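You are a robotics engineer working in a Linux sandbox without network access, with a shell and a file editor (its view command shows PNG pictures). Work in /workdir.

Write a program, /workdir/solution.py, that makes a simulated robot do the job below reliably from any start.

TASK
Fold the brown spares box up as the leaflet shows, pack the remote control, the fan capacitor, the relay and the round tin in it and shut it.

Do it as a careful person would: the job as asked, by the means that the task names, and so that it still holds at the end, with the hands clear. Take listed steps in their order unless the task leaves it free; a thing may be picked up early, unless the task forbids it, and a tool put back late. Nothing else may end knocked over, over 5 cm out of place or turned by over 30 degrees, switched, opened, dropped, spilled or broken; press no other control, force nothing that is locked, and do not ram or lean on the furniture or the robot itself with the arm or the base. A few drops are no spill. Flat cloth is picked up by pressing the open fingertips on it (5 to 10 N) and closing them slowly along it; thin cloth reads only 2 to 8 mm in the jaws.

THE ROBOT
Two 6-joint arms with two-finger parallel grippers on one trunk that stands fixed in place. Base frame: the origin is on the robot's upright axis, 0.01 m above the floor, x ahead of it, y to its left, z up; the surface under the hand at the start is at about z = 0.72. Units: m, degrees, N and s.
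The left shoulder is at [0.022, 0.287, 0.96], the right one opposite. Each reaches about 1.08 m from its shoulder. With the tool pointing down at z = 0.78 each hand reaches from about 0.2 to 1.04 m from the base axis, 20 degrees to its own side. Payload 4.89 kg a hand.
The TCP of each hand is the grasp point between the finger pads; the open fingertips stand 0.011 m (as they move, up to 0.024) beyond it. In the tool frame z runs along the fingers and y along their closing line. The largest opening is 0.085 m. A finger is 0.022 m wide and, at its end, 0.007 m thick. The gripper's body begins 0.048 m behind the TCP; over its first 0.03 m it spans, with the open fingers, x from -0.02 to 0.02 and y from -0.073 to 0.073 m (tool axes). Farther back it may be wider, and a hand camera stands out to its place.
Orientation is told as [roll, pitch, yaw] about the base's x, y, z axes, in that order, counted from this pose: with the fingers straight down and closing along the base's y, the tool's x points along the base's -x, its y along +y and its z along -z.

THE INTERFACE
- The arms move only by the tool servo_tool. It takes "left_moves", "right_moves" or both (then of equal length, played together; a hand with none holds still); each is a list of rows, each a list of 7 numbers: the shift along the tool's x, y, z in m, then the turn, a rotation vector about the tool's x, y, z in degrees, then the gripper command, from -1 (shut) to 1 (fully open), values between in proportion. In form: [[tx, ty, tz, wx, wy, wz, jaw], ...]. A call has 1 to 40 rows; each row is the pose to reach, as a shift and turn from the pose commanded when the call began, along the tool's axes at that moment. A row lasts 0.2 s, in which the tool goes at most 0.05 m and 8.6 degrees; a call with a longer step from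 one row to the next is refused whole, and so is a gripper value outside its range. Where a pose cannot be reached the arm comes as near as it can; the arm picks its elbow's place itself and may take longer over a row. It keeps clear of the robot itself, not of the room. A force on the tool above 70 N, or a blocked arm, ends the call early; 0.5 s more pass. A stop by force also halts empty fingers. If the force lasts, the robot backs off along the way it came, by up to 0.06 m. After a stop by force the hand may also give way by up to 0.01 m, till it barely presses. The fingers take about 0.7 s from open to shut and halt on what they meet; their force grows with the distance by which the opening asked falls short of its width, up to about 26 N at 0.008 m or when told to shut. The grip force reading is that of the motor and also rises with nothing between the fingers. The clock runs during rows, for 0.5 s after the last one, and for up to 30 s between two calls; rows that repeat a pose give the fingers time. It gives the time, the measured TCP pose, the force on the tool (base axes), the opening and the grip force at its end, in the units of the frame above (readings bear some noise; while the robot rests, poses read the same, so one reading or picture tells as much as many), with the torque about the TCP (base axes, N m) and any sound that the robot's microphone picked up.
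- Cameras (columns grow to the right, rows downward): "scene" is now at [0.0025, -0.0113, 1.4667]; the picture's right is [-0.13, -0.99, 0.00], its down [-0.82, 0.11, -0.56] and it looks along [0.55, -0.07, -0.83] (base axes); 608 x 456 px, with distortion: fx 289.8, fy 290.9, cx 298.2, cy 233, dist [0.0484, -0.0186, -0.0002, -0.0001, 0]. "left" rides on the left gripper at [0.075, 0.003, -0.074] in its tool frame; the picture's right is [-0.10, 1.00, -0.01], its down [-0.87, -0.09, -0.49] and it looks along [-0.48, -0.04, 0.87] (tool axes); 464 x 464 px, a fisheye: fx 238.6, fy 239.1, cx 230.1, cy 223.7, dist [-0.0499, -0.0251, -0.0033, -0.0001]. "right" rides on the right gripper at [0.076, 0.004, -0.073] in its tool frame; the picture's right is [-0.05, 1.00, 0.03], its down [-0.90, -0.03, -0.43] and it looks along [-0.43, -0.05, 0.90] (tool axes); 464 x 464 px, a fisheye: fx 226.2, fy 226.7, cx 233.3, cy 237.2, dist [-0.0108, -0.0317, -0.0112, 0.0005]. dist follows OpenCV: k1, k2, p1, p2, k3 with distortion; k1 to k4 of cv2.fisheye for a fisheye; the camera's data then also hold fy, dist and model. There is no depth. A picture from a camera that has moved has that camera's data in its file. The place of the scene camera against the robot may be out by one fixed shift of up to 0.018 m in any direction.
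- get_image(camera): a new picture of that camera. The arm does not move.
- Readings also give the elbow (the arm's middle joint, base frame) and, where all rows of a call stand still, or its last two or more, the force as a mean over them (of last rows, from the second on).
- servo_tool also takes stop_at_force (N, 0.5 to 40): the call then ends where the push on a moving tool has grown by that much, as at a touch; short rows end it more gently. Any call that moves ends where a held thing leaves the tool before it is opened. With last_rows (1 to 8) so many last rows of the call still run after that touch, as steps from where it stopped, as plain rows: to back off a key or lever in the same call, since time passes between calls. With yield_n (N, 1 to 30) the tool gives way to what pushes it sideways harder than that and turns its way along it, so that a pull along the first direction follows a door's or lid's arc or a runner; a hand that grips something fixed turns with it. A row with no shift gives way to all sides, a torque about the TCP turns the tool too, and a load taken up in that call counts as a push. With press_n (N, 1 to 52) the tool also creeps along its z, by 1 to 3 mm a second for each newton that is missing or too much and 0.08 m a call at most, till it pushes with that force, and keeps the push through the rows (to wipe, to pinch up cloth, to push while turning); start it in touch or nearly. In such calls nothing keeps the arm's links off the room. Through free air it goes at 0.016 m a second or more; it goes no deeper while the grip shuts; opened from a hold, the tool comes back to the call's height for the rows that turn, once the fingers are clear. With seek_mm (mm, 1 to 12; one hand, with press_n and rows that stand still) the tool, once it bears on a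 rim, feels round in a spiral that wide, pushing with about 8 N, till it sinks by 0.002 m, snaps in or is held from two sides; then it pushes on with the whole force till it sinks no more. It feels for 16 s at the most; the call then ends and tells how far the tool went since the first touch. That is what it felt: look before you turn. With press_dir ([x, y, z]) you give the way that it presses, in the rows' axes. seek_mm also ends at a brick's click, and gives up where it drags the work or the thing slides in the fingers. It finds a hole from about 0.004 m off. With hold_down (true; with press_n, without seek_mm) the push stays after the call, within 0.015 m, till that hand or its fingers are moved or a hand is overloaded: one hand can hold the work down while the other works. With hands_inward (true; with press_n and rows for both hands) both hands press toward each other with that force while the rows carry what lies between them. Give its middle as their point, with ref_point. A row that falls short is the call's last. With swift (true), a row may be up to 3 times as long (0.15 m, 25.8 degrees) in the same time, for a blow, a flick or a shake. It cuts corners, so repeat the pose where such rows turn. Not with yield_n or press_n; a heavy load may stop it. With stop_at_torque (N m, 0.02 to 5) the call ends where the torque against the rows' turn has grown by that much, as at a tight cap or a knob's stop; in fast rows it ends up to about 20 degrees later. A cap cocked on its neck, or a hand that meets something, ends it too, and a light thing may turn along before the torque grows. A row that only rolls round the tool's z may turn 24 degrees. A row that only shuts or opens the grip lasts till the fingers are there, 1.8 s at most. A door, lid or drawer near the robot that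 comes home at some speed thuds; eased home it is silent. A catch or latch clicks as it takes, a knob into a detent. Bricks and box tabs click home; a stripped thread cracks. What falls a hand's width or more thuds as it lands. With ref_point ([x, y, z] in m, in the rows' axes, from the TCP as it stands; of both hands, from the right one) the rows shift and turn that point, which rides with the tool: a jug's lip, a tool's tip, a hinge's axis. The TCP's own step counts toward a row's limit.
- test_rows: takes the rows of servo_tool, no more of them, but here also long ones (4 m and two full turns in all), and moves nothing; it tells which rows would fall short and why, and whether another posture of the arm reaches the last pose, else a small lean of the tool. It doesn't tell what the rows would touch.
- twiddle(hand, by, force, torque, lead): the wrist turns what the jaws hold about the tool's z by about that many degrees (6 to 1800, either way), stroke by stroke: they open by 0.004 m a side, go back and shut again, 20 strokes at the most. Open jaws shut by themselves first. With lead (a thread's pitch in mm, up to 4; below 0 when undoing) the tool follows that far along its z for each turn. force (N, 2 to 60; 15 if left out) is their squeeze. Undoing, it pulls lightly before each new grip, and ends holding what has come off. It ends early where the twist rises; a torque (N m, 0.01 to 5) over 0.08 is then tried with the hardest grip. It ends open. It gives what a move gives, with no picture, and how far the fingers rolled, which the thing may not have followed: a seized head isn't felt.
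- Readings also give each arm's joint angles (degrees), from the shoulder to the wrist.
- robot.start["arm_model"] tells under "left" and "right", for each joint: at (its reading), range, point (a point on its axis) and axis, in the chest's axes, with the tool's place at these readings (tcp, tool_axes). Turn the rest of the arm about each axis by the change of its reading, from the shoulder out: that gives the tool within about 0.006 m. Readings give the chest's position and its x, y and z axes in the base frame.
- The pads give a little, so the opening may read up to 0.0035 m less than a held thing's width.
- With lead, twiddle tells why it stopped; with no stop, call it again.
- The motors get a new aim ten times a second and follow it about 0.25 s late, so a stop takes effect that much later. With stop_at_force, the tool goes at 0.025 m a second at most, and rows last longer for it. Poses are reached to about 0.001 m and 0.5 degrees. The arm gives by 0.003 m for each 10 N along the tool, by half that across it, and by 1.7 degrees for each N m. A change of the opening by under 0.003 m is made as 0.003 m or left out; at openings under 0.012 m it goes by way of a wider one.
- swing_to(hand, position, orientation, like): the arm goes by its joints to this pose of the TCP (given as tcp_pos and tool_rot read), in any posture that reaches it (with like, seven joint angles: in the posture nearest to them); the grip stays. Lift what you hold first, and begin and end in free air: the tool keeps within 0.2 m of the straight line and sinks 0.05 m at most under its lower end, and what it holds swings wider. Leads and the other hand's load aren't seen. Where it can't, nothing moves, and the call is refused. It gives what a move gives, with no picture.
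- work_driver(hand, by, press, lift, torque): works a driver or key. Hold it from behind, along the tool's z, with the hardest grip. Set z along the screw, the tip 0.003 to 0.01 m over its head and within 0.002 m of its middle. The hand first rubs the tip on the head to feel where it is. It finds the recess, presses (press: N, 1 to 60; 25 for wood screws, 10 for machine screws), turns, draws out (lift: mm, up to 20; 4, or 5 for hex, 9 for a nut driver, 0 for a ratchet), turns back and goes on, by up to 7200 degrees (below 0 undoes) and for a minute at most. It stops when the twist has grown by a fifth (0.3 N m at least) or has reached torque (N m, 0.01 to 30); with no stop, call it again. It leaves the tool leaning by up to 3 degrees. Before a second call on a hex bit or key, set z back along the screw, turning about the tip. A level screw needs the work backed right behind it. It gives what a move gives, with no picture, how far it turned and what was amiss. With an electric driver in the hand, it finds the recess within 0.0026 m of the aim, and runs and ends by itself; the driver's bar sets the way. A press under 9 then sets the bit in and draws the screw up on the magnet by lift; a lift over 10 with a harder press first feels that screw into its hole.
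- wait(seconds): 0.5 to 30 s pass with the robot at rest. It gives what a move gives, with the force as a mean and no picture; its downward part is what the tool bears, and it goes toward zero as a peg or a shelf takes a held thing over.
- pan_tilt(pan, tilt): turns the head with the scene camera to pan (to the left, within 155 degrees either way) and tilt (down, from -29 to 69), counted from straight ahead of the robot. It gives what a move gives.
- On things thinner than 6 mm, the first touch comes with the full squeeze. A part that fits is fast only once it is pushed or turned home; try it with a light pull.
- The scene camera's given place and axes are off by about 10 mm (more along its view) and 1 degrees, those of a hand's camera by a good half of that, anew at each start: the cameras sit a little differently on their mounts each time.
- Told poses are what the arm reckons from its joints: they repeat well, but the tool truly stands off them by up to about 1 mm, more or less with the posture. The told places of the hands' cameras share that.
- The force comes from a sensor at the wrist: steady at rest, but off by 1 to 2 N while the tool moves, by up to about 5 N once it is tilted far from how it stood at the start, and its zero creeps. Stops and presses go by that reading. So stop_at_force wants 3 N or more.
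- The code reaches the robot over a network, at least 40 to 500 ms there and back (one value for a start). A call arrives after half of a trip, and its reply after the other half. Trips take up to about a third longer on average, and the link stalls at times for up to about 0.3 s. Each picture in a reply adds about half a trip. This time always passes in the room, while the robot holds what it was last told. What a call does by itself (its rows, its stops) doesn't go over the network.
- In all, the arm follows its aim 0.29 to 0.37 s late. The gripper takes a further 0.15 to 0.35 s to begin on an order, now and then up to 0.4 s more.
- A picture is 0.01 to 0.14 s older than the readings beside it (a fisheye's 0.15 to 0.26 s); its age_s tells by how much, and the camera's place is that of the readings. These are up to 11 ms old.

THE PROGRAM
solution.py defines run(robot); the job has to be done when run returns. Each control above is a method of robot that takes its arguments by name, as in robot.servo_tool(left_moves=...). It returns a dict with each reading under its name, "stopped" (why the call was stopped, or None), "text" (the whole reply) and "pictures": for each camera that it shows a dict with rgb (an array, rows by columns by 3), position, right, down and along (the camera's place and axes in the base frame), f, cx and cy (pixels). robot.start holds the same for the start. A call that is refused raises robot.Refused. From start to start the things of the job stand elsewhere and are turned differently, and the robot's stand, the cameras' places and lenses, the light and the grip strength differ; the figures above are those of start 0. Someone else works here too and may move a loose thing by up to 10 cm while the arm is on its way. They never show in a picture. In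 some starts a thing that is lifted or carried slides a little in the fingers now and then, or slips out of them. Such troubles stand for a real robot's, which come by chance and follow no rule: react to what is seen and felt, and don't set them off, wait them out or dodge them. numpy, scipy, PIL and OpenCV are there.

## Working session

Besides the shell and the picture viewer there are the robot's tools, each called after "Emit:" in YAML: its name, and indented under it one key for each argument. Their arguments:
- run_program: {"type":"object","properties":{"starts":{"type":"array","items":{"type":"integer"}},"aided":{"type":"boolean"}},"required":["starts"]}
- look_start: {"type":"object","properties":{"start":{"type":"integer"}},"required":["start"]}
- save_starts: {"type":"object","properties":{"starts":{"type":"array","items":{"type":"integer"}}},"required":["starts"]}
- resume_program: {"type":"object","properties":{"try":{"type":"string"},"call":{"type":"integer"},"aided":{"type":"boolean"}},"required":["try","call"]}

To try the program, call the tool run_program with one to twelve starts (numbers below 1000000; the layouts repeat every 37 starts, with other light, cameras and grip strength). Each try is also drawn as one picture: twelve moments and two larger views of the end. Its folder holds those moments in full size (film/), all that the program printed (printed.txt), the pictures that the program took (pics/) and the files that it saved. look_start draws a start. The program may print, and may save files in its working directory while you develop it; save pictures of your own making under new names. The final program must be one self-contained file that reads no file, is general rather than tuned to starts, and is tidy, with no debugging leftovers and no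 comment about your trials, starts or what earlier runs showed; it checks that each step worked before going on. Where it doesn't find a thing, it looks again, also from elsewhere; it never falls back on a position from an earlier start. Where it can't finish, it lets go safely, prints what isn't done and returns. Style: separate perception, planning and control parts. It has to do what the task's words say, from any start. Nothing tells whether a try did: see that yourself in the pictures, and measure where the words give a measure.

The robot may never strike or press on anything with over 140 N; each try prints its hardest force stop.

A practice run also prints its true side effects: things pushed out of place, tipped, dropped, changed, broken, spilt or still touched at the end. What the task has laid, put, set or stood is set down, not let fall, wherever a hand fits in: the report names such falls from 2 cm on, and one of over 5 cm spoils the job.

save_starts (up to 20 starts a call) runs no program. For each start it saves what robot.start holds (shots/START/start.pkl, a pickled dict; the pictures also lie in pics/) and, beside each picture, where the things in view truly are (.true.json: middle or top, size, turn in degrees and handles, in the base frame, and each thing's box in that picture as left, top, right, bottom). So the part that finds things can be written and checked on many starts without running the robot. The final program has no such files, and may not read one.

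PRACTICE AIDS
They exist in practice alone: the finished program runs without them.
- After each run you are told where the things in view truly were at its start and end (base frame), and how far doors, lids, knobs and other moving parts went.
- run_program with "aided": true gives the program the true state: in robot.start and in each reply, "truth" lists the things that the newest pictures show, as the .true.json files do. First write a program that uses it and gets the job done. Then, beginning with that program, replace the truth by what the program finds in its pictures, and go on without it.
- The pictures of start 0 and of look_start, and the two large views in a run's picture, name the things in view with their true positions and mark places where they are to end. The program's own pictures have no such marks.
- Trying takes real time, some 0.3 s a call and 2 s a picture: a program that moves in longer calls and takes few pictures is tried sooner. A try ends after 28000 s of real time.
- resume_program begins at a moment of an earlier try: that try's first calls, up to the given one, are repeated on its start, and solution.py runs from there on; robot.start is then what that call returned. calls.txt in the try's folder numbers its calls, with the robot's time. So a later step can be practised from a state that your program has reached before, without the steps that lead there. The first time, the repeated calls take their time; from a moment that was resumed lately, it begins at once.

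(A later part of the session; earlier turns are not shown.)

View /workdir/v/a.png

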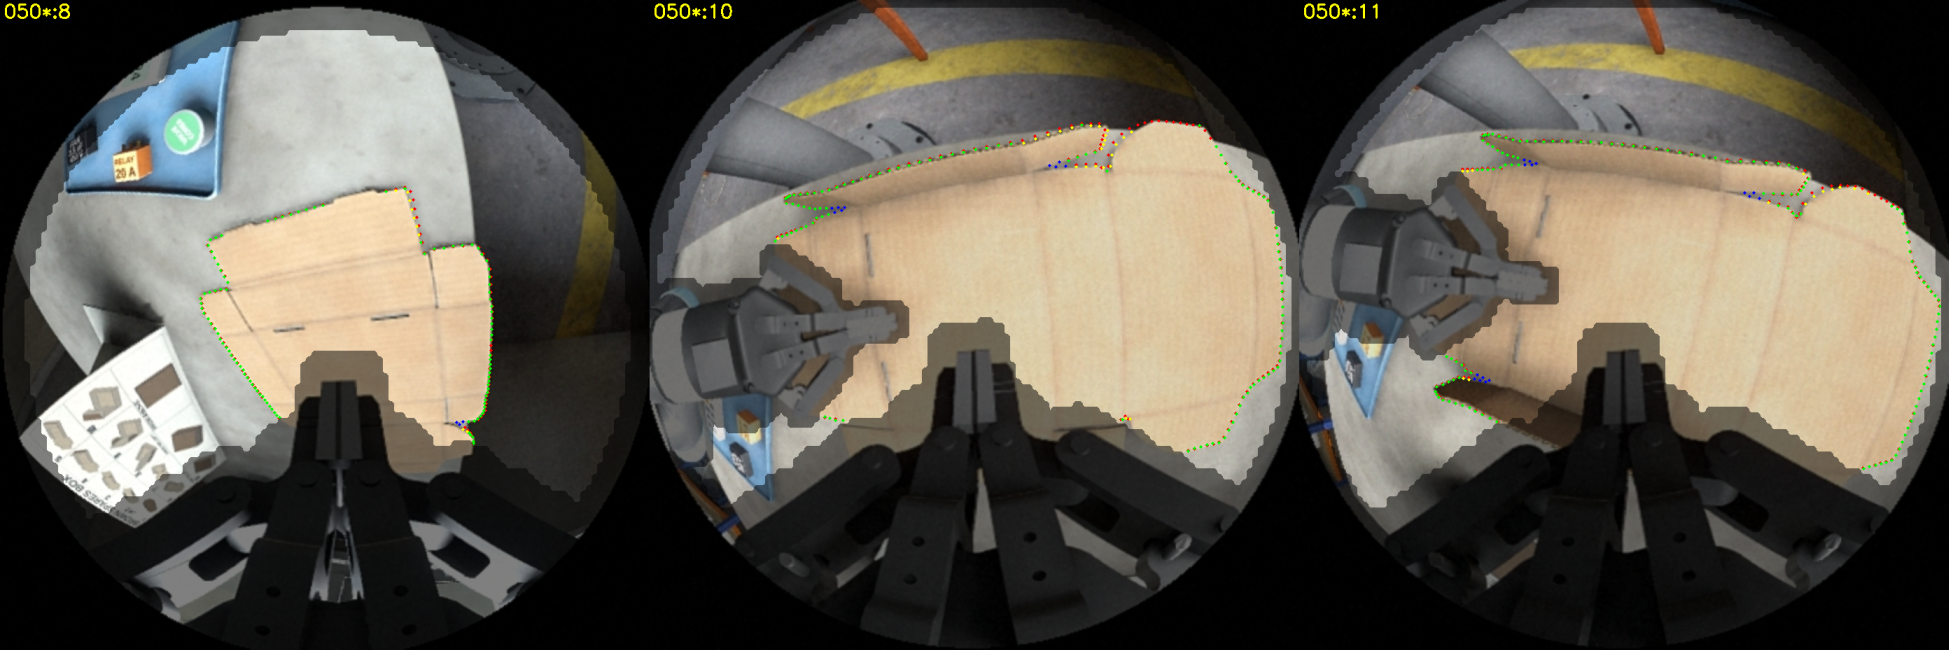

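```bash
cd /workdir && ls && wc -l src/* && cat src/0_model.py
```

```text
L
LL
P
build.py
cam.py
dev.py
dry.py
e.py
lib0.py
lib1.py
mk_scene.py
mock.out
mock.py
mont.py
ov.py
pics
runs
scenes.pkl
shots
show.py
solution.py
spy.py
src
st1.py
start0
t1.py
t2.py
t3.py
t4.py
t5.py
tr.py
v
  303 src/0_model.py
  312 src/1_perception.py
  259 src/3_strokes.py
  159 src/4_planner.py
  102 src/5_control.py
  280 src/6_job.py
 1415 total
"""Folds a mailer box from its flat blank, packs four items into it and shuts it.

Lengths are in millimetres, angles in degrees, forces in newtons. The box frame has its origin on
the table under the middle of the base panel, y toward the lid and z up.
"""
import contextlib
import functools
import itertools
import re
from typing import NamedTuple

import cv2
import numpy as np
from scipy.optimize import least_squares
from scipy.spatial.distance import cdist
from scipy.spatial.transform import Rotation

LEFT, RIGHT = HANDS = ("left", "right")
OTHER = {LEFT: RIGHT, RIGHT: LEFT}
SIGN = {LEFT: -1, RIGHT: 1}
X, Y, Z = np.eye(3)


class Failed(Exception):
    """A move or a step did not go as planned."""


# ======================================================================================
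# Models: frames, the robot and the box
# ======================================================================================

def turn(axis, degrees):
    """The rotation matrix about a unit axis."""
    return cv2.Rodrigues(np.asarray(axis, float) * np.radians(degrees))[0]


def turn_between(R, other):
    """The rotation vector, in the axes of R, that takes R to the other axes."""
    return Rotation.from_matrix(R.T @ other).as_rotvec(degrees=True)


def swing(direction, other):
    """The shortest rotation vector that takes a direction to the other."""
    return unit(np.cross(direction, other)) * np.degrees(np.arccos(np.clip(direction @ other, -1, 1)))


def sin(degrees):
    return np.sin(np.radians(degrees))


def cos(degrees):
    return np.cos(np.radians(degrees))


def unit(vectors):
    return vectors / (np.linalg.norm(vectors, axis=-1, keepdims=True) + 1e-12)


def steps(start, end, size):
    """Evenly spaced values after start, up to and including end."""
    return np.linspace(start, end, int(np.ceil(abs(end - start) / size)) + 1)[1:]


class Pose(NamedTuple):
    """A hand: the place of its TCP, its axes and its opening."""
    p: np.ndarray
    R: np.ndarray
    w: float

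    def shifted(self, x=0.0, y=0.0, z=0.0):
        return self._replace(p=self.p + (x, y, z))

    def backed(self, distance):
        return self._replace(p=self.p - self.R[:, 2] * distance)

    def jaws(self, opening):
        return self._replace(w=opening)

    @property
    def tip(self):
        return self.p + self.R[:, 2] * finger_length(self.w)


class Frame(NamedTuple):
    """A rigid transform."""
    o: np.ndarray
    R: np.ndarray

    @staticmethod
    def about(point, axis, degrees):
        R = turn(axis, degrees)
        return Frame(point - R @ point, R)

    def __call__(self, thing):
        if isinstance(thing, Pose):
            return Pose(self.o + self.R @ thing.p, self.R @ thing.R, thing.w)
        if isinstance(thing, Frame):
            return Frame(self.o + self.R @ thing.o, self.R @ thing.R)
        return self.o + np.asarray(thing, float) @ self.R.T

    def inverse(self):
        return Frame(-self.R.T @ self.o, self.R.T)


class Block(NamedTuple):
    """A cuboid about the origin of a frame."""
    frame: Frame
    size: np.ndarray

    def grown(self, margin):
        return self._replace(size=self.size + 2 * np.asarray(margin))

    def clearance(self, balls):
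        beyond = abs(self.frame.inverse()(balls[:, :3])) - self.size / 2
        return (np.linalg.norm(np.maximum(beyond, 0), axis=1) + np.minimum(beyond.max(1), 0) - balls[:, 3]).min()


DOWN = np.diag([-1.0, 1.0, -1.0])
SHOULDER = {LEFT: np.array([60.0, 420.0, 960.0]), RIGHT: np.array([60.0, -420.0, 960.0])}
UPPER_ARM, FOREARM, WRIST_OFFSET, WRIST_LINK, TOOL_LENGTH = 425.0, 392.0, 134.0, 100.0, 242.0
FINGER_HALF_WIDTH, FINGER_THICKNESS = 11.0, 7.0
CAMERA_PLACE, CAMERA_AXIS = np.array([75.0, 0.0, -74.0]), unit(np.array([-0.46, 0.0, 0.89]))


def axes(yaw=0.0, lean=0.0, toward=0.0):
    """Tool axes: pointing down, yawed, then the wrist leaned toward a compass direction."""
    return turn((-sin(toward), cos(toward), 0), lean) @ turn(Z, yaw) @ DOWN


def finger_length(opening):
    """How far the fingertips stand beyond the TCP."""
    return np.sqrt(57.5 ** 2 - (opening / 2 - 5.5) ** 2) - 33.0


def tip_at(point, R, opening=0.0, spot=(0.0, 0.0)):
    """The pose that puts a spot of the fingertips (tool x, y from their middle) on a point."""
    return Pose(np.asarray(point, float) - R @ (*spot, finger_length(opening)), R, opening)


def ball_row(start, end, radius, count):
    along = np.arange(count)[:, None] / (count - 1)
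    return np.hstack([start + along * np.subtract(end, start), np.full((count, 1), radius)])


def gap(balls, others):
    return (cdist(balls[:, :3], others[:, :3]) - balls[:, 3:] - others[:, 3]).min()


@functools.lru_cache(maxsize=None)
def hand_balls(opening):
    """Balls (x, y, z, radius; tool frame) along the pads' edges, and round the rest of the hand."""
    tip, y, shut = finger_length(opening), opening / 2, 1 - opening / 85
    pads, links = [], []
    for x in (-1, 1):
        pads += [ball_row((x * 10.5, y + d, tip - 0.5), (x * 10.5, y + d, tip - 37), 0.5, 12) for d in (0.5, 6)]
        links.append(ball_row((x * 13.5, y + 7.7, tip - 44.5), (x * 13.5, 13.2, -77.5), 6, 6))
        links.append(ball_row((x * 7, y + 25.7, tip - 51), (x * 7, 62 - 7 * shut, 24 * shut - 87), 6.5, 5))
    pads, links = (np.vstack(part + [balls * (1, -1, 1, 1) for balls in part]) for part in (pads, links))
    palm, body = ball_row((0, -20, -68), (0, 20, -68), 20, 3), ball_row((0, 0, -100), (0, 0, -270), 40, 7)
    camera = [(81, -8, -84, 24), (81, 8, -84, 24), (55, 0, -105, 18)]
    return pads, np.vstack([links, palm, body, camera])


def placed(balls, pose):
    return np.hstack([balls[:, :3] @ pose.R.T + pose.p, balls[:, 3:]])


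class Arm:
    """An arm's posture for a tool pose in the base frame."""

    def __init__(self, hand, pose):
        side, shoulder, along = -SIGN[hand], SHOULDER[hand], pose.R[:, 2]
        wrist = pose.p - TOOL_LENGTH * along
        self.outward = unit((wrist - shoulder) * (1, 1, 0))
        radius = (wrist - shoulder) @ self.outward
        ahead = turn(Z, side * np.degrees(np.arcsin(min(1, WRIST_OFFSET / radius)))) @ self.outward
        inward = side * np.array([ahead[1], -ahead[0], 0])
        link = unit(side * np.cross(inward, along))
        second = wrist - WRIST_LINK * link
        first = second - WRIST_OFFSET * inward
        span = np.linalg.norm(first - shoulder)
        bend = np.clip((UPPER_ARM ** 2 + span ** 2 - FOREARM ** 2) / (2 * UPPER_ARM * span), -1, 1)
        rise = np.arctan2((first - shoulder)[2], (first - shoulder) @ ahead) + np.arccos(bend)
        elbow = shoulder + UPPER_ARM * (np.cos(rise) * ahead + np.sin(rise) * Z)
        self.roll = side * np.degrees(np.arctan2(-link @ pose.R[:, 1], -link @ pose.R[:, 0]))
        self.far_slack = UPPER_ARM + FOREARM - span
        self.near_slack = min(span - 200, radius - 275)
        self.pads, hand_rest = (placed(balls, pose) for balls in hand_balls(round(pose.w)))
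        self.body = np.vstack([
            hand_rest, ball_row(second - 25 * link, wrist, 42, 4), ball_row(first - 20 * inward, second, 42, 5),
            ball_row(first + 7 * inward, elbow + 7 * inward, 42, 10), ball_row(elbow, elbow + 150 * inward, 62, 3),
            ball_row(elbow + 138 * inward, shoulder + 138 * inward, 58, 8)])
        self.balls = np.vstack([self.pads, self.body])


class Panel(NamedTuple):
    """A panel of the flat blank; a positive angle about its crease folds it inward."""
    parent: str
    crease: tuple
    axis: tuple
    outline: np.ndarray


def outline(corners, x=1, y=1):
    """An outline, mirrored as asked and still counter-clockwise."""
    return np.array(corners, float)[::x * y] * (x, y)


def strip(half_width, start, end):
    return outline([(-half_width, start), (half_width, start), (half_width, end), (-half_width, end)])


CARD = 3.0
HALF_WIDTH, HALF_DEPTH, WALL = 96.5, 71.5, 53.1
SIDE_END, FRONT_END, LID_START, LID_END, WING_START, INNER_START = 68.1, 182.5, 124.6, 257.9, 92.0, 131.3
SIDE = [(HALF_WIDTH, -SIDE_END), (149.7, -SIDE_END), (149.7, SIDE_END), (HALF_WIDTH, SIDE_END)]
EAR = [(98.9, SIDE_END), (148.7, SIDE_END), (148.7, 108), (138.7, 127), (98.9, 127)]
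WING = [(WING_START, 130), (110, 134), (120, 143), (130, 160), (136.5, 182), (136.5, 232), (WING_START, 251)]
FLAP = [(-86.5, LID_END), (86.5, LID_END), (74.5, 302), (-74.5, 302)]
PANELS = {
    "base": Panel("", (0, 0), (0, 0), strip(HALF_WIDTH, -HALF_DEPTH, HALF_DEPTH)),
    "left_side": Panel("base", (-HALF_WIDTH, 0), (0, 1), outline(SIDE, -1)),
    "right_side": Panel("base", (HALF_WIDTH, 0), (0, -1), outline(SIDE)),
    "left_front_ear": Panel("left_side", (0, -SIDE_END), (-1, 0), outline(EAR, -1, -1)),
    "right_front_ear": Panel("right_side", (0, -SIDE_END), (-1, 0), outline(EAR, 1, -1)),
    "front_wall": Panel("base", (0, -HALF_DEPTH), (-1, 0), strip(98, -LID_START, -HALF_DEPTH)),
    "wall_top": Panel("front_wall", (0, -LID_START), (-1, 0), strip(94, -INNER_START, -LID_START)),
    "inner_wall": Panel("wall_top", (0, -INNER_START), (-1, 0), strip(94, -FRONT_END, -INNER_START)),
    "left_back_ear": Panel("left_side", (0, SIDE_END), (1, 0), outline(EAR, -1)),
    "right_back_ear": Panel("right_side", (0, SIDE_END), (1, 0), outline(EAR)),
    "back_wall": Panel("base", (0, HALF_DEPTH), (1, 0), strip(98, HALF_DEPTH, LID_START)),
    "lid": Panel("back_wall", (0, LID_START), (1, 0), strip(WING_START, LID_START, LID_END)),
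    "left_wing": Panel("lid", (-WING_START, 0), (0, 1), outline(WING, -1)),
    "right_wing": Panel("lid", (WING_START, 0), (0, -1), outline(WING)),
    "flap": Panel("lid", (0, LID_END), (1, 0), outline(FLAP)),
}


def edge_lines(corners):
    """The lines (a, b, c) of an outline's edges, a x + b y + c > 0 outside, repeated to one count."""
    normals = unit((np.roll(corners, -1, 0) - corners)[:, ::-1] * (1, -1))
    return np.resize(np.c_[normals, -(normals * corners).sum(1)], (len(WING), 3))


EDGE_LINES = {name: edge_lines(panel.outline) for name, panel in PANELS.items()}


class Box:
    """The box: its place (x, y, z, yaw) in the base frame and the angle of each crease."""

    def __init__(self, **state):
        self.state = {**dict.fromkeys(PANELS, 0.0), **state}

    def __getitem__(self, name):
        return self.state[name]

    def changed(self, **state):
        return Box(**{**self.state, **state})

    def moved(self, x=0.0, y=0.0, yaw=0.0):
        """The box slid along its own axes and turned."""
        middle = self.frame((x, y, 0))
        return self.changed(x=middle[0], y=middle[1], yaw=self["yaw"] + yaw)

    def frame(self):
        return Frame(np.array([self["x"], self["y"], self["z"]]), turn(Z, self["yaw"]))

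    def panel(self, name):
        """The transform from the flat blank to a folded panel, in the box frame."""
        parent, crease, axis, _ = PANELS[name]
        fold = Frame.about(np.array([*crease, CARD / 2]), (*axis, 0), self[name])
        return self.panel(parent)(fold) if parent else fold

    def panel_frames(self):
        """The origins and axes of all panels in the base frame."""
        frames = [self.frame(self.panel(name)) for name in PANELS]
        return np.array([frame.o for frame in frames]), np.array([frame.R for frame in frames])

    def planes(self):
        """Normals and offsets of the planes round each panel: its edges, then its two faces."""
        origins, rotations = self.panel_frames
        faces = [(0, 0, 1, -CARD), (0, 0, -1, 0)]
        flat = np.array([np.vstack([np.insert(lines, 2, 0, 1), faces]) for lines in EDGE_LINES.values()])
        normals = flat[..., :3] @ rotations.transpose(0, 2, 1)
        return normals, flat[..., 3] - (normals * origins[:, None]).sum(-1)

    def clearance(self, balls):
        """The least distance from some balls to the card."""
        normals, offsets = self.planes
        outside = np.maximum(normals @ balls[:, :3].T + offsets[..., None], 0)
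        return (np.hypot(outside[:, :-2].max(1), outside[:, -2:].max(1)) - balls[:, 3]).min()

    def depth(self, origin, rays):
        """How far each ray goes until it meets the card."""
        normals, offsets = self.planes
        slopes = normals @ rays.T + 1e-9
        crossings = -(normals @ origin + offsets)[..., None] / slopes
        enter = np.where(slopes < 0, crossings, 0).max(1)
        leave = np.where(slopes > 0, crossings, np.inf).min(1)
        return np.where(enter < leave, enter, np.inf).min(0)
```

```bash
cd /workdir && cat src/1_perception.py
```

```text
# ======================================================================================
# Perception
# ======================================================================================

TABLE_GUESS = 725.0
CARD_WARMTH = 0.3


def unclipped(rgb):
    """A picture with the red put back that overexposed card has lost."""
    red, green, blue = np.moveaxis(rgb, -1, 0)
    clipped = np.clip((red / max(np.percentile(red, 99), 205) - 0.96) / 0.025, 0, 1)
    return np.dstack([red + clipped * np.maximum(1.17 * green - red, 0), green, blue]).astype(np.float32)


class View:
    """A picture and its camera; mount is a correction (shift, turn) in the camera's own axes."""

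    def __init__(self, picture, robot_balls, mount=np.zeros(6)):
        self.picture, self.mount = picture, mount
        self.told = Frame(np.array(picture["position"]) * 1000,
                          np.column_stack([unit(np.array(picture[k])) for k in ("right", "down", "along")]))
        self.rgb = unclipped(cv2.GaussianBlur(np.asarray(picture["rgb"], np.float32), (0, 0), 0.7)) + 4
        self.focal = np.array([picture["f"], picture.get("fy", picture["f"])])
        self.centre = np.array([picture["cx"], picture["cy"]])
        self.dist = np.array(picture.get("dist", np.zeros(5)), float)
        self.fisheye = picture.get("model") == "fisheye"
        self.warmth = np.log((self.rgb[..., 0] + 8) / (self.rgb[..., 2] + 8))
        self.clear = self.clear_pixels(robot_balls)

    @property
    def camera(self):
        return self.told(Frame(self.mount[:3], turn(self.mount[3:], 1)))

    def project(self, points):
        x, y, z = np.moveaxis(self.camera.inverse()(points), -1, 0)
        k, off_axis = self.dist, np.hypot(x, y) + 1e-9
        if self.fisheye:
            angle = np.arctan2(off_axis, z)
            radius = np.where(angle < 1.15, angle * np.polyval([*k[::-1], 1], angle ** 2), 9)
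        else:
            slope = off_axis / np.maximum(z, 1)
            radius = np.where(slope < 1.5, slope * np.polyval([k[4], k[1], k[0], 1], slope ** 2), 9)
        return self.centre + self.focal * np.stack([x, y], -1) * (radius / off_axis)[..., None]

    def rays(self, pixels):
        lens = cv2.fisheye if self.fisheye else cv2
        flat = lens.undistortPoints(((pixels - self.centre) / self.focal)[:, None], np.eye(3), self.dist)[:, 0]
        return unit(np.c_[flat, np.ones(len(flat))]) @ self.camera.R.T

    def clear_pixels(self, robot_balls):
        """One where the picture shows the room, zero at its rim and where the robot is in the way."""
        height, width = self.warmth.shape
        pixels = grid((1.5, width), (1.5, height), 0, 4)[..., :2]
        in_lens = np.linalg.norm((pixels - self.centre) / self.focal, axis=-1) < (0.96 if self.fisheye else 2)
        centres, radii = robot_balls[:, :3] - self.camera.o, robot_balls[:, 3] + 7
        distances = np.linalg.norm(centres, axis=1)
        apart = distances > radii + 18
        cosines = self.rays(pixels[in_lens]) @ unit(centres[apart]).T
        clear = np.zeros(in_lens.shape, np.float32)
        clear[in_lens] = (cosines < np.sqrt(1 - (radii / distances)[apart] ** 2)).all(1)
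        return cv2.resize(np.pad(clear[1:-1, 1:-1], 1), (width, height))

    def shows(self, pixels):
        return sample(self.clear, pixels.reshape(len(pixels), -1, 2)).reshape(pixels.shape[:-1]) > 0.9

    def values(self, image, points):
        """An image's values at a two-dimensional array of points, and where the picture shows them."""
        pixels = self.project(points)
        return sample(image, pixels), self.shows(pixels)


def sample(image, pixels):
    """An image's values at a two-dimensional array of pixels."""
    return cv2.remap(image, pixels.astype(np.float32), None, cv2.INTER_LINEAR)


def grid(x_range, y_range, z, cell):
    x, y = np.meshgrid(np.arange(*x_range, cell), np.arange(*y_range, cell))
    return np.stack([x, y, np.full(x.shape, z)], -1).astype(float)


def find_blank(view, table):
    """The best match of the flat blank anywhere on the table, with a score of up to one."""
    cell, half = 6.0, 60
    points = grid((-250, 1500), (-1100, 1400), table + CARD, cell)
    warmth, seen = view.values(cv2.medianBlur(view.warmth, 3), points)
    bright = seen & (view.values(view.rgb[..., 1], points)[0] > 70)
    if bright.sum() < 500:
        return 0.0, None
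    card_level = np.sort(warmth[bright])[-min(900, bright.sum() // 4)]
    brown = np.clip((warmth - card_level) / CARD_WARMTH * 4 + 2, -1, 1)
    evidence = np.where(seen, np.where(bright, brown, -1), 0).astype(np.float32)
    best = (0.0, None)
    for yaw in range(-180, 180, 5):
        shape = np.zeros((2 * half + 1,) * 2, np.uint8)
        for panel in PANELS.values():
            cv2.fillConvexPoly(shape, np.int32(np.round(panel.outline @ turn(Z, yaw)[:2, :2].T / cell + half)), 1)
        rim = cv2.dilate(shape, np.ones((9, 9))) - shape
        scores = cv2.matchTemplate(evidence, np.float32(shape / shape.sum() - rim / rim.sum()) / 2, cv2.TM_CCORR)
        _, score, _, (column, row) = cv2.minMaxLoc(scores)
        if score > best[0]:
            x, y, _ = points[row + half, column + half]
            best = (score, Box(x=x, y=y, z=table, yaw=yaw))
    return best


def edge_samples():
    """Rows (panel number, x, y, outward x, outward y) along all edges of the flat blank."""
    rows = []
    for number, (name, panel) in enumerate(PANELS.items()):
        for start, end, line in zip(panel.outline, np.roll(panel.outline, -1, 0), EDGE_LINES[name]):
            count = int(np.linalg.norm(end - start) / 7)
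            rows += [(number, *(start + (end - start) * (i + 0.5) / count), *line[:2]) for i in range(count)]
    rows = np.array(rows)
    at_tabs = (rows[:, 2] < 1 - FRONT_END) & (abs(abs(rows[:, 1]) - 53) < 22)
    return rows[~at_tabs]


EDGES = edge_samples()


class Contour:
    """The points of the box model that make an edge in a view."""

    def __init__(self, box, view):
        self.view, self.panel = view, EDGES[:, 0].astype(int)
        outward = np.c_[EDGES[:, 3:], np.zeros(len(EDGES))]
        origins, rotations = (part[self.panel] for part in box.panel_frames)
        self.flat = np.c_[EDGES[:, 1:3], np.full(len(EDGES), CARD / 2)]
        to_camera = np.einsum("ni,nij->nj", view.camera.o - origins, rotations) - self.flat
        within = view.project(self.points(box, -outward * CARD / 2))
        self.flat[:, 2] = CARD * (((to_camera * outward).sum(1) > 0) != (to_camera[:, 2] > 0))
        points = self.points(box)
        self.pixels = view.project(points)
        self.normals = unit(view.project(self.points(box, np.cross(outward, Z))) - self.pixels)[:, ::-1] * (1, -1)
        self.normals *= np.sign((self.normals * (self.pixels - within)).sum(1))[:, None]
        beyond = [box.depth(view.camera.o, view.rays(self.pixels + self.normals * out)) for out in (1, 4)]
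        self.against_room = np.isinf(np.minimum(*beyond))
        stands_out = beyond[0] > np.linalg.norm(points - view.camera.o, axis=1) + 8
        self.keep(stands_out & view.shows(self.pixels))

    def points(self, box, offsets=0.0):
        origins, rotations = box.panel_frames
        return origins[self.panel] + np.einsum("nij,nj->ni", rotations[self.panel], self.flat + offsets)

    def keep(self, chosen):
        for name in ("panel", "flat", "pixels", "normals", "against_room"):
            setattr(self, name, getattr(self, name)[chosen])

    def profiles(self, image, offsets):
        return sample(image, self.pixels[:, None] + self.normals[:, None] * offsets[:, None])

    def snap(self, reach):
        """Moves the outer contour to where card gives way to something else, within reach pixels."""
        self.keep(self.against_room)
        self.count = len(self.pixels)
        if not self.count:
            return self
        offsets = np.arange(-reach - 3, reach + 3.1, 0.5)
        warmth, rgb = self.profiles(self.view.warmth, offsets), self.profiles(self.view.rgb, offsets)
        neutral = np.median(warmth[:, -3:])
        brown = rgb[..., 0] - np.exp(neutral) * rgb[..., 2]
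        drop = np.maximum(brown[:, 5:-7] - brown[:, 7:-5], 0)
        inside, outside = (warmth[:, :-12] - neutral) / CARD_WARMTH, (warmth[:, 12:] - neutral) / CARD_WARMTH
        likely = drop * (inside > 0.25) * (outside < 0.65) * (inside - outside > 0.25)
        offsets = offsets[6:-6]
        peak = offsets[(likely / (1 + (offsets / reach) ** 2)).argmax(1)]
        weights = drop ** 2 * (abs(offsets - peak[:, None]) < 1.6) + 1e-9
        self.pixels = self.pixels + self.normals * (weights @ offsets / weights.sum(1))[:, None]
        self.keep(likely.max(1) > 2)
        return self

    def errors(self, box):
        return ((self.view.project(self.points(box)) - self.pixels) * self.normals).sum(1)


def fit(box, views, spreads, mounts=(), reaches=(12, 6, 3, 3)):
    """Fits the box's outer contour to pictures.

    spreads names the values that may change, each with its likely error; mounts are camera
    corrections to fit in place. Gives the box and the share of the contour that each view confirms.
    """
    names = list(spreads)
    prior = np.array([box[name] for name in names] + [0.0] * 6 * len(mounts))
    scale = np.array(list(spreads.values()) + [6, 6, 6, 0.7, 0.7, 0.7] * len(mounts), float)
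    values = np.concatenate([prior[:len(names)], *mounts])

    def unpack(values):
        for mount, fitted in zip(mounts, values[len(names):].reshape(-1, 6)):
            mount[:] = fitted
        return box.changed(**dict(zip(names, values)))

    def residuals(values):
        fitted = unpack(values)
        return np.concatenate([contour.errors(fitted) for contour in contours] + [(values - prior) / scale])

    for reach in reaches:
        contours = [Contour(unpack(values), view).snap(reach) for view in views]
        values = least_squares(residuals, values, x_scale=scale, loss="cauchy", f_scale=reach / 4, max_nfev=12).x
    fitted = unpack(values)
    return fitted, [(abs(contour.errors(fitted)) < 1.2).sum() / max(contour.count, 25) for contour in contours]


def search_box(box, view):
    """The place near the believed one where the box's outer contour suits a picture best."""
    contour = Contour(box, view)
    contour.keep(contour.against_room)
    if len(contour.pixels) < 10:
        return box
    distances = np.linalg.norm(contour.points(box) - view.camera.o, axis=1)[:, None]
    inner, outer = (box.frame.inverse()(view.camera.o + distances * view.rays(contour.pixels + contour.normals * out))
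                    for out in (-7, 7))
    middles = box.frame(grid((-120, 121), (-120, 121), 0, 8).reshape(-1, 1, 3))
    matches = []
    for yaw in box["yaw"] + np.arange(-32, 33, 4):
        (card, seen), (room, also_seen) = (view.values(view.warmth, middles + points @ turn(Z, yaw).T)
                                           for points in (inner, outer))
        scores = (np.clip(card - room, -CARD_WARMTH / 2, CARD_WARMTH / 2) * seen * also_seen).sum(1)
        matches.append((scores.max(), yaw, *middles[scores.argmax(), 0, :2]))
    _, yaw, x, y = max(matches)
    return box.changed(x=x, y=y, yaw=yaw)


def hangs_on(name, root):
    return bool(name) and (name == root or hangs_on(PANELS[name].parent, root))


def crease_angle(box, view, name):
    """The angle of a crease at which the edges of the panels beyond it lie on edges in a picture."""
    moving = [number for number, other in enumerate(PANELS) if hangs_on(other, name)]
    shades = np.log(view.rgb + 10)

    def score(angle):
        contour = Contour(box.changed(**{name: angle}), view)
        contour.keep(np.isin(contour.panel, moving))
        if not len(contour.pixels):
            return 0.0
        profiles = contour.profiles(shades, np.arange(-2.0, 2.1))
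        return (np.minimum(np.ptp(profiles, axis=1).max(1), 0.25) - 0.12).sum()

    return max(np.arange(0.0, 120.0, 1.5), key=score)


def locate(box, view, loose, unknown):
    """The box as a picture shows it, or None. Loose creases may be a little off, unknown ones anywhere."""
    place = dict(x=6, y=6, yaw=2)
    for search in (False, True):
        found, _ = fit(search_box(box, view) if search else box, [view], place, reaches=(12, 6))
        for name in unknown:
            found = found.changed(**{name: crease_angle(found, view, name)})
        found, (share,) = fit(found, [view], {**place, **dict.fromkeys(loose, 1.5)}, reaches=(6, 3, 3))
        if share > 0.6:
            return found
    return None


LEAFLET_WIDTH, LEAFLET_HEIGHT, LEAFLET_LEAN, LEAFLET_STAND = 428.0, 304.0, 29.0, 110.0


def find_leaflet(views, box):
    """The block that holds the leaflet: a bright sheet that leans back on its stand."""
    def rim(inset):
        along, edge = (np.arange(10) - 4.5) / 10, np.full(10, 0.5)
        across, up = np.r_[along, along, edge, -edge], np.r_[edge, -edge, along, along]
        sheet = np.c_[0 * up, across * (LEAFLET_WIDTH - 2 * inset), up * (LEAFLET_HEIGHT - 2 * inset)]
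        return sheet + (0, 0, LEAFLET_HEIGHT / 2)

    def scores(feet, R, inset):
        total = 0.0
        for view in views:
            (sheet, seen), (room, also_seen) = (view.values(view.rgb[..., 2], feet + rim(by) @ R.T)
                                                for by in (inset, -inset))
            total = total + (np.clip(np.log((sheet + 8) / (room + 8)), -0.25, 0.25) * seen * also_seen).sum(1)
        return total

    foot, yaw = box.frame((250, 0, 0)), box["yaw"]
    for cell, span, yaw_span in ((15, 300, 70), (4, 20, 6)):
        feet = foot + grid((-span, span + 1), (-span, span + 1), 0, cell).reshape(-1, 1, 3)
        feet = feet[box.frame.inverse()(feet[:, 0])[:, 0] > HALF_WIDTH]
        yaws = yaw + np.arange(-yaw_span, yaw_span + 1, cell / 3)
        table = np.array([scores(feet, turn(Z, yaw) @ turn(Y, LEAFLET_LEAN), cell + 3) for yaw in yaws])
        yaw, foot = yaws[table.max(1).argmax()], feet[table.max(0).argmax(), 0]
    R = turn(Z, yaw) @ turn(Y, LEAFLET_LEAN)
    size = np.array([LEAFLET_STAND, LEAFLET_WIDTH, LEAFLET_HEIGHT])
    return Block(Frame(foot + R @ (size * (0.5, 0, 0.5)), R), size)


TRAY_HEIGHT, TRAY_FLOOR = 12.0, 4.0


def find_tray(views, box):
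    """The block of the blue tray, or None."""
    cell = 3.0
    points = box.frame(grid((-600, 600), (-800, 300), TRAY_HEIGHT * 0.75, cell))
    votes = 0.0
    for view in views:
        warmth, seen = view.values(view.warmth, points)
        lit = seen & (view.values(view.rgb[..., 2], points)[0] > 50)
        if lit.any():
            votes = votes + seen * np.where(lit & (warmth < np.median(warmth[lit]) - 0.2), 1.2, -1.0)
    blue = cv2.morphologyEx(np.uint8(votes > 0), cv2.MORPH_OPEN, np.ones((2, 2)))
    blue = cv2.morphologyEx(blue, cv2.MORPH_CLOSE, np.ones((5, 5)))
    for shape in sorted(cv2.findContours(blue, cv2.RETR_EXTERNAL, cv2.CHAIN_APPROX_SIMPLE)[0],
                        key=cv2.contourArea, reverse=True):
        (column, row), sides, yaw = cv2.minAreaRect(shape)
        if 140 < min(sides) * cell and max(sides) * cell < 300:
            middle = points[round(row), round(column)] - Z * TRAY_HEIGHT / 4
            return Block(Frame(middle, turn(Z, box["yaw"] + yaw)), np.array([*np.multiply(sides, cell), TRAY_HEIGHT]))
    return None
```

```bash
cd /workdir && cat src/3_strokes.py
```

```text
# ======================================================================================
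# Planning: strokes, as lists of moves of one hand in the box frame
# ======================================================================================

ON_TABLE = -1.5
WALL_MIDDLE, WALL_FRONT, WALL_TOP = -68.2, -73.0, 56.4
UPPER_EDGE = (FINGER_HALF_WIDTH, 0)
ALONG_LID = axes(0, 90, 90)


class Move(NamedTuple):
    """Poses to pass at a speed (mm/s), a pause after them, and the crease angles by then."""
    poses: list
    speed: float = 60.0
    dwell: float = 0.0
    folds: dict = {}


def standing(x, y, z, R, opening=0):
    """The hand with its fingertips over a place and their lowest corner at a height."""
    pose = tip_at((x, y, 0), R, opening)
    pads = placed(hand_balls(opening)[0], pose)
    return pose.shifted(z=z - (pads[:, 2] - pads[:, 3]).min())


def touching(box, name, spot, R):
    """The shut hand on a panel's outer face, with its fingertips over a spot of the panel."""
    panel = box.panel(name)
    pads = placed(hand_balls(0)[0], tip_at((*spot, 0), panel.R.T @ R))
    over = (pads[:, :2] @ EDGE_LINES[name][:, :2].T + EDGE_LINES[name][:, 2]).max(1) < pads[:, 3]
    return tip_at(panel((*spot, -pads[over, 2:].sum(1).max())), R)


def base_hold(y, R):
    return [Move([standing(0, y, CARD + 4, R)])]


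def wall_grip(R):
    pose = standing(0, WALL_MIDDLE, CARD + 4, R, 9)
    return [Move([pose.jaws(30)]), Move([pose.jaws(0)])]


FRONT_HOLDS = [base_hold(-45, axes(toward + roll, lean, toward))
               for lean in (50, 40) for toward in (-90, -110, -70) for roll in (0, 25, 50, -50)]
BACK_HOLDS = [base_hold(45, axes(yaw, lean, toward))
              for lean in (25, 35, 12) for toward in (150, 120, 90, 60) for yaw in (-30, -90, 30)]
WALL_GRIPS = [wall_grip(axes(yaw, lean, 180)) for lean in (0, 15, -15, 30) for yaw in (180, 0)]


def side_strokes(box, side):
    """Lift a side by friction on its edge, then push it far over so that it stays upright."""
    name, sign = f"{side}_side", SIGN[side]

    def at(radius, height):
        return tip_at((sign * (HALF_WIDTH + radius), y, height), R, spot=(sign * FINGER_HALF_WIDTH, 0))

    def lift(start, end):
        edge, radius = WALL * cos(start), WALL - 6.5
        arc = [at(radius * cos(a), ON_TABLE + radius * (sin(a) - sin(start))) for a in steps(start, end, 3.8)]
        return [Move([at(edge + 7, 15), at(edge + 7, 4)], 40),
                Move([at(edge + 3, ON_TABLE), at(radius * cos(start), ON_TABLE)], 7.5, folds={name: start}),
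                Move(arc, folds={name: end})]

    def push(angles):
        return [touching(box.changed(**{name: a}), name, (sign * 138, y), R) for a in angles]

    for along, y, across in itertools.product((0, 8), (10, 30, -10), (0, 5, 10, -5, -10)):
        R = turn(X, -along) @ axes(0, across, 180)
        if box[name] > 50:
            moves = [Move(push(steps(box[name] - 25, 70, 10)) or push([65]))]
        else:
            moves = (lift(0, 26) if box[name] < 4 else []) + lift(max(box[name], 4.3), 60)
        yield moves + [Move(push(steps(70, 150, 10)), 50, 10, {name: 150}),
                       Move(push(steps(150, 70, 10)), folds={name: 85})]


def ear_strokes(box, name):
    """Push an ear far round its upright crease, so that it stays square."""
    front = "front" in name
    spot = (SIGN[name.split("_")[0]] * (110 if front else 126), -108 if front else 110)
    if front:
        styles = [axes(-90 + roll, lean, -90) for lean in (25, 35, 45) for roll in (0, 15, 30)]
    else:
        styles = [axes(yaw, lean, toward) for lean in (15, 30) for toward in (100, 130, 70) for yaw in (-90, 90)]

    def push(angles):
        return [touching(box.changed(**{name: a}), name, spot, R) for a in angles]

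    start, end = box[name] - 18, 148 if front else 155
    for R in styles:
        yield [Move(push([start])), Move(push(steps(start, end, 10)), 50, 4, {name: end}),
               Move(push(steps(end, 65, 10)), folds={name: 90})]


def front_wall_strokes(box):
    """Lift the front panels by their edge, get the fingers under them and push the wall upright."""
    def at(radius, angle, lean=-2, rise=ON_TABLE):
        place = (x, -HALF_DEPTH - radius * cos(angle), rise + radius * sin(angle))
        return tip_at(place, axes(yaw, lean, -90), spot=UPPER_EDGE)

    for yaw, x in itertools.product((-90, -80), (0, -20)):
        seize = [Move([at(118, 0, rise=8), at(117, 0, rise=3)], 50), Move([at(114, 0), at(107.5, 0)], 7.5)]
        loosen = [Move([at(107.5, a) for a in steps(0, 32, 2)]), Move([at(108, 10)], 50)]
        scoop = [at(107.5, 2), at(107.5, 4)] + [at(107.5 - 0.4 * a, 4 + a, 4.5 * a) for a in range(1, 11)]
        if box["front_wall"] > 18:
            moves = [Move([at(135, 9, 45), at(100, 12, 45)])]
        else:
            moves = seize + loosen + seize + [Move(scoop)]
        upright = [at(65, 70, 45), at(45, 75, 45), at(41.5, 88, 45), at(41.5, 90.7, 45)]
        yield moves + [Move([at(96, 22, 45), at(88, 30, 45)], 15),
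                       Move([at(86, a, 45) for a in steps(30, 65, 5)], folds={"front_wall": 65}),
                       Move(upright, 30, 4, {"front_wall": 90}),
                       Move([at(70, 30, 45), at(110, 22, 45)], 40, folds={"front_wall": 50})]


def roll_stroke(yaw):
    """One finger stands the front wall up, the other rolls its top over and the inner wall down."""
    def at(wall, rolled, lean, slack=0):
        inner = Box(front_wall=wall, wall_top=min(rolled, 90), inner_wall=max(0, rolled - 90)).panel("inner_wall")
        across, outward = np.array([0, cos(lean), sin(lean)]), -inner.R[:, 2]
        finger = inner((0, -INNER_START - 35, 0)) + outward * max(0, -FINGER_THICKNESS * outward @ across)
        opening = 58 if rolled < 80 else (finger[1] - WALL_FRONT) / across[1] + slack
        return tip_at(finger - across * opening / 2, axes(yaw, lean, -90), opening)

    paths = [[at(a, 0, 60 - a / 3) for a in range(45, 91, 5)]]
    paths += [[at(90, a + more, 30, 4) for more in (10, 20, 30)] for a in (0, 30, 60)]
    paths += [[at(90, a + more, np.interp(a + more, (110, 170), (30, 0))) for more in (5, 10, 15)]
              for a in range(90, 165, 15)]
    squeeze = [tip_at((0, WALL_FRONT + max(w, 9.7) / 2, 20), axes(yaw), w) for w in (20, 15, 10, 0)]
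    return ([Move([at(45, 0, 45).shifted(y=-30)])] + [Move(path, 100, folds=ROLLED) for path in paths]
            + [Move(squeeze, 10, folds=ROLLED)])


ROLLED = dict.fromkeys(("left_side", "right_side", "left_front_ear", "right_front_ear", "front_wall", "wall_top",
                        "inner_wall"), 89.6)


def tab_stroke(yaw):
    """Loosen and squeeze the rolled wall low down, so that its tabs find their slots."""
    pose = tip_at((0, WALL_MIDDLE, 14), axes(yaw), 9)
    return [Move([pose.jaws(opening)], 15, folds=ROLLED) for opening in (14, 0, 14)]


def top_holds(yaw):
    """Fingertips across the top of the rolled wall, on the side away from the other hand's camera."""
    sign = round(cos(yaw))
    return [[Move([standing(sign * x, -65.5, WALL_TOP + 7, axes(90 - sign * aside + roll, lean, 90 - sign * aside))],
                  folds=ROLLED)]
            for aside in (90, 70, 50, 35) for lean in (35, 28) for x in (65, 78) for roll in (90, -90)]


def back_wall_strokes(box):
    """Get under the flap of the tipped box, and swing it with lid and back wall up past upright."""
    def at(angle):
        return touching(box.changed(back_wall=angle), "flap", spot, R)

    for (toward, spot), roll in itertools.product(((165, (-66, 276)), (135, (-64, 288)), (100, (-50, 290))),
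                                                  (35, 90, -35, -90)):
        R = axes(toward + roll, 52, toward)
        under = at(0).shifted(z=12.5 - at(0).tip[2])
        yield [Move([under.shifted(45 * cos(toward), 45 * sin(toward))]), Move([under], 50, folds={"back_wall": 15}),
               Move([at(a) for a in steps(10, 98, 4)], 75, 5, {"back_wall": 98}),
               Move([at(a) for a in steps(98, 36, 5)], 100, folds={"back_wall": 42}),
               Move([at(36).shifted(50 * cos(toward), 50 * sin(toward))], folds={"back_wall": 42})]


def pinch_stroke(box, name, spot, R, end, dwell):
    """Take a panel by its faces, turn it about its crease and bring it back to where it will rest."""
    def at(angle, back, opening):
        return box.changed(**{name: angle}).panel(name)(tip_at((*spot, CARD / 2), R, opening).backed(back))

    start, rest = box[name], 0.56 * end
    return [Move([at(start, 55, 30)]), Move([at(start, 0, 30), at(start, 0, 12)]), Move([at(start, 0, 12).jaws(0)]),
            Move([at(a, 0, 0) for a in steps(start, end, 6)], dwell=dwell, folds={name: end}),
            Move([at(a, 0, 0) for a in steps(end, rest, 7)], folds={name: rest}),
            Move([at(rest, 0, 0).jaws(25)]), Move([at(rest, 55, 25)])]


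def wing_strokes(box, side):
    spot = (SIGN[side] * 123, LID_START + 93)
    return [pinch_stroke(box, f"{side}_wing", spot, turn(Z, -SIGN[side] * aside) @ ALONG_LID @ turn(Z, flip), 110, 0.5)
            for aside in (0, 20, 40) for flip in (0, 180)]


def wing_squeezes(box, side):
    """With one finger behind the lid, plough a half folded wing nearly flat, so that it stays square."""
    name, sign = f"{side}_wing", SIGN[side]

    def at(inward, above, below, back=0):
        R = turn(Z, -sign * np.interp(inward, (-25, 35), (5, 34))) @ ALONG_LID
        opening = above + CARD / 2 + below
        place = (sign * (WING_START - inward), LID_START + 96 + back, opening / 2 - below)
        pose = tip_at(place, R, opening, (sign * FINGER_HALF_WIDTH, 0))
        return box.panel("lid")(pose._replace(R=R @ turn(Z, flip)))

    for flip in (0, 180):
        plough = [at(-20, 30, 6), at(-9, 34, 6), at(0, 35, 6), at(12, 33, 4)]
        yield [Move([at(-34, 30, 6, 40), at(-34, 30, 6)]), Move(plough, 25, folds={name: 112}),
               Move([at(22, 27, 2), at(29, 20, 0)], 25, folds={name: 146}),
               Move([at(34, 15, 0)], 25, 4.2, {name: 156}),
               Move([at(30, 40, 3), at(-20, 42, 4), at(-20, 42, 4, 40)], 50, folds={name: 92})]


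def flap_strokes(box):
    return [pinch_stroke(box, "flap", (x, LID_END + 28), turn(Z, aside) @ ALONG_LID @ turn(Z, flip), 112, 3)
            for aside, x in ((45, -10), (30, -10), (60, -10), (-30, 10), (-45, 10)) for flip in (0, 180)]


def lid_strokes(box):
    """Push the lid up and over; then one finger backs the back wall while the other presses it down."""
    def behind(wall, lid, along, lean, clear=0):
        opening = np.interp(wall, (55, 90), (20, 80))
        place = box.changed(back_wall=wall, lid=lid).panel("lid")((0, LID_START + along, -clear))
        edge = opening / 2 + (FINGER_THICKNESS if lean < 180 - wall - lid else 0)
        return flipped(tip_at(place, axes(0, lean, 90), opening, (0, -edge)))

    def astride(lid, along=72):
        place = box.changed(back_wall=90, lid=lid).panel("lid")((0, LID_START + along, 0))
        return flipped(tip_at(place, axes(0, np.degrees(np.arccos((74 - place[1]) / 80)), 90), 80, (0, -40)))

    def flipped(pose):
        return pose._replace(R=pose.R @ turn(Z, flip))

    start = box["back_wall"]
    for lean, flip in itertools.product((78, 60), (0, 180)):
        rise = [behind(start + (90 - start) * f, 14.4 * f, 115 - 34 * f, lean + (70 - lean) * f)
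                for f in np.linspace(0, 1, 13)]
        over = [behind(90, a, np.interp(a, (15, 40), (81, 72)), np.interp(a, (15, 65), (70, 32)))
                for a in range(20, 61, 5)]
        yield [Move([behind(start, 0, 115, lean, 20).shifted(y=45), behind(start, 0, 115, lean, 20)]),
               Move(rise, 75, folds={"back_wall": 90, "lid": 15}), Move(over + [astride(67)], 40, folds={"lid": 67}),
               Move([astride(a) for a in (69, 71, 73, 75)], 10, folds={"lid": 75}),
               Move([astride(a, 70) for a in (78, 81, 84, 87)], 15, folds={"lid": 87, "flap": 90}),
               Move([astride(a, 70) for a in range(88, 93)], 5, 0.5, {"lid": 92}),
               Move([astride(92, 70).shifted(y=12, z=40)], 50)]


def tuck_strokes(box):
    """Stand before the box while its lid is pushed over, then push the flap in behind the front wall."""
    def at(place):
        return tip_at(place, axes(-90, 45, -90), 70, UPPER_EDGE)

    def on_flap(lid, flap, along):
        return at(box.changed(back_wall=90, lid=lid, flap=flap).panel("flap")((0, LID_END + along, 0)))

    before, stop = at((0, WALL_FRONT - 25, 45)), at((0, WALL_FRONT - 0.5, 45))
    tuck = [on_flap(69, 109, 26), on_flap(71, 108, 23), on_flap(73, 106, 20), on_flap(75, 104, 17)]
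    return [[Move([before, stop], 25), Move([before, on_flap(67, 35, 29)]),
             Move([on_flap(67, a, 28) for a in range(50, 111, 5)], 25), Move(tuck, 10),
             Move([tuck[-1].shifted(y=-35), before], 50)]]


def viewpoints(eye, target):
    """The poses, rolled all round, in which a hand's camera looks from an eye at a target."""
    for yaw in range(0, 360, 20):
        R = turn(swing(axes(yaw) @ CAMERA_AXIS, unit(target - eye)), 1) @ axes(yaw)
        yield Pose(eye - R @ CAMERA_PLACE, R, 0)
```

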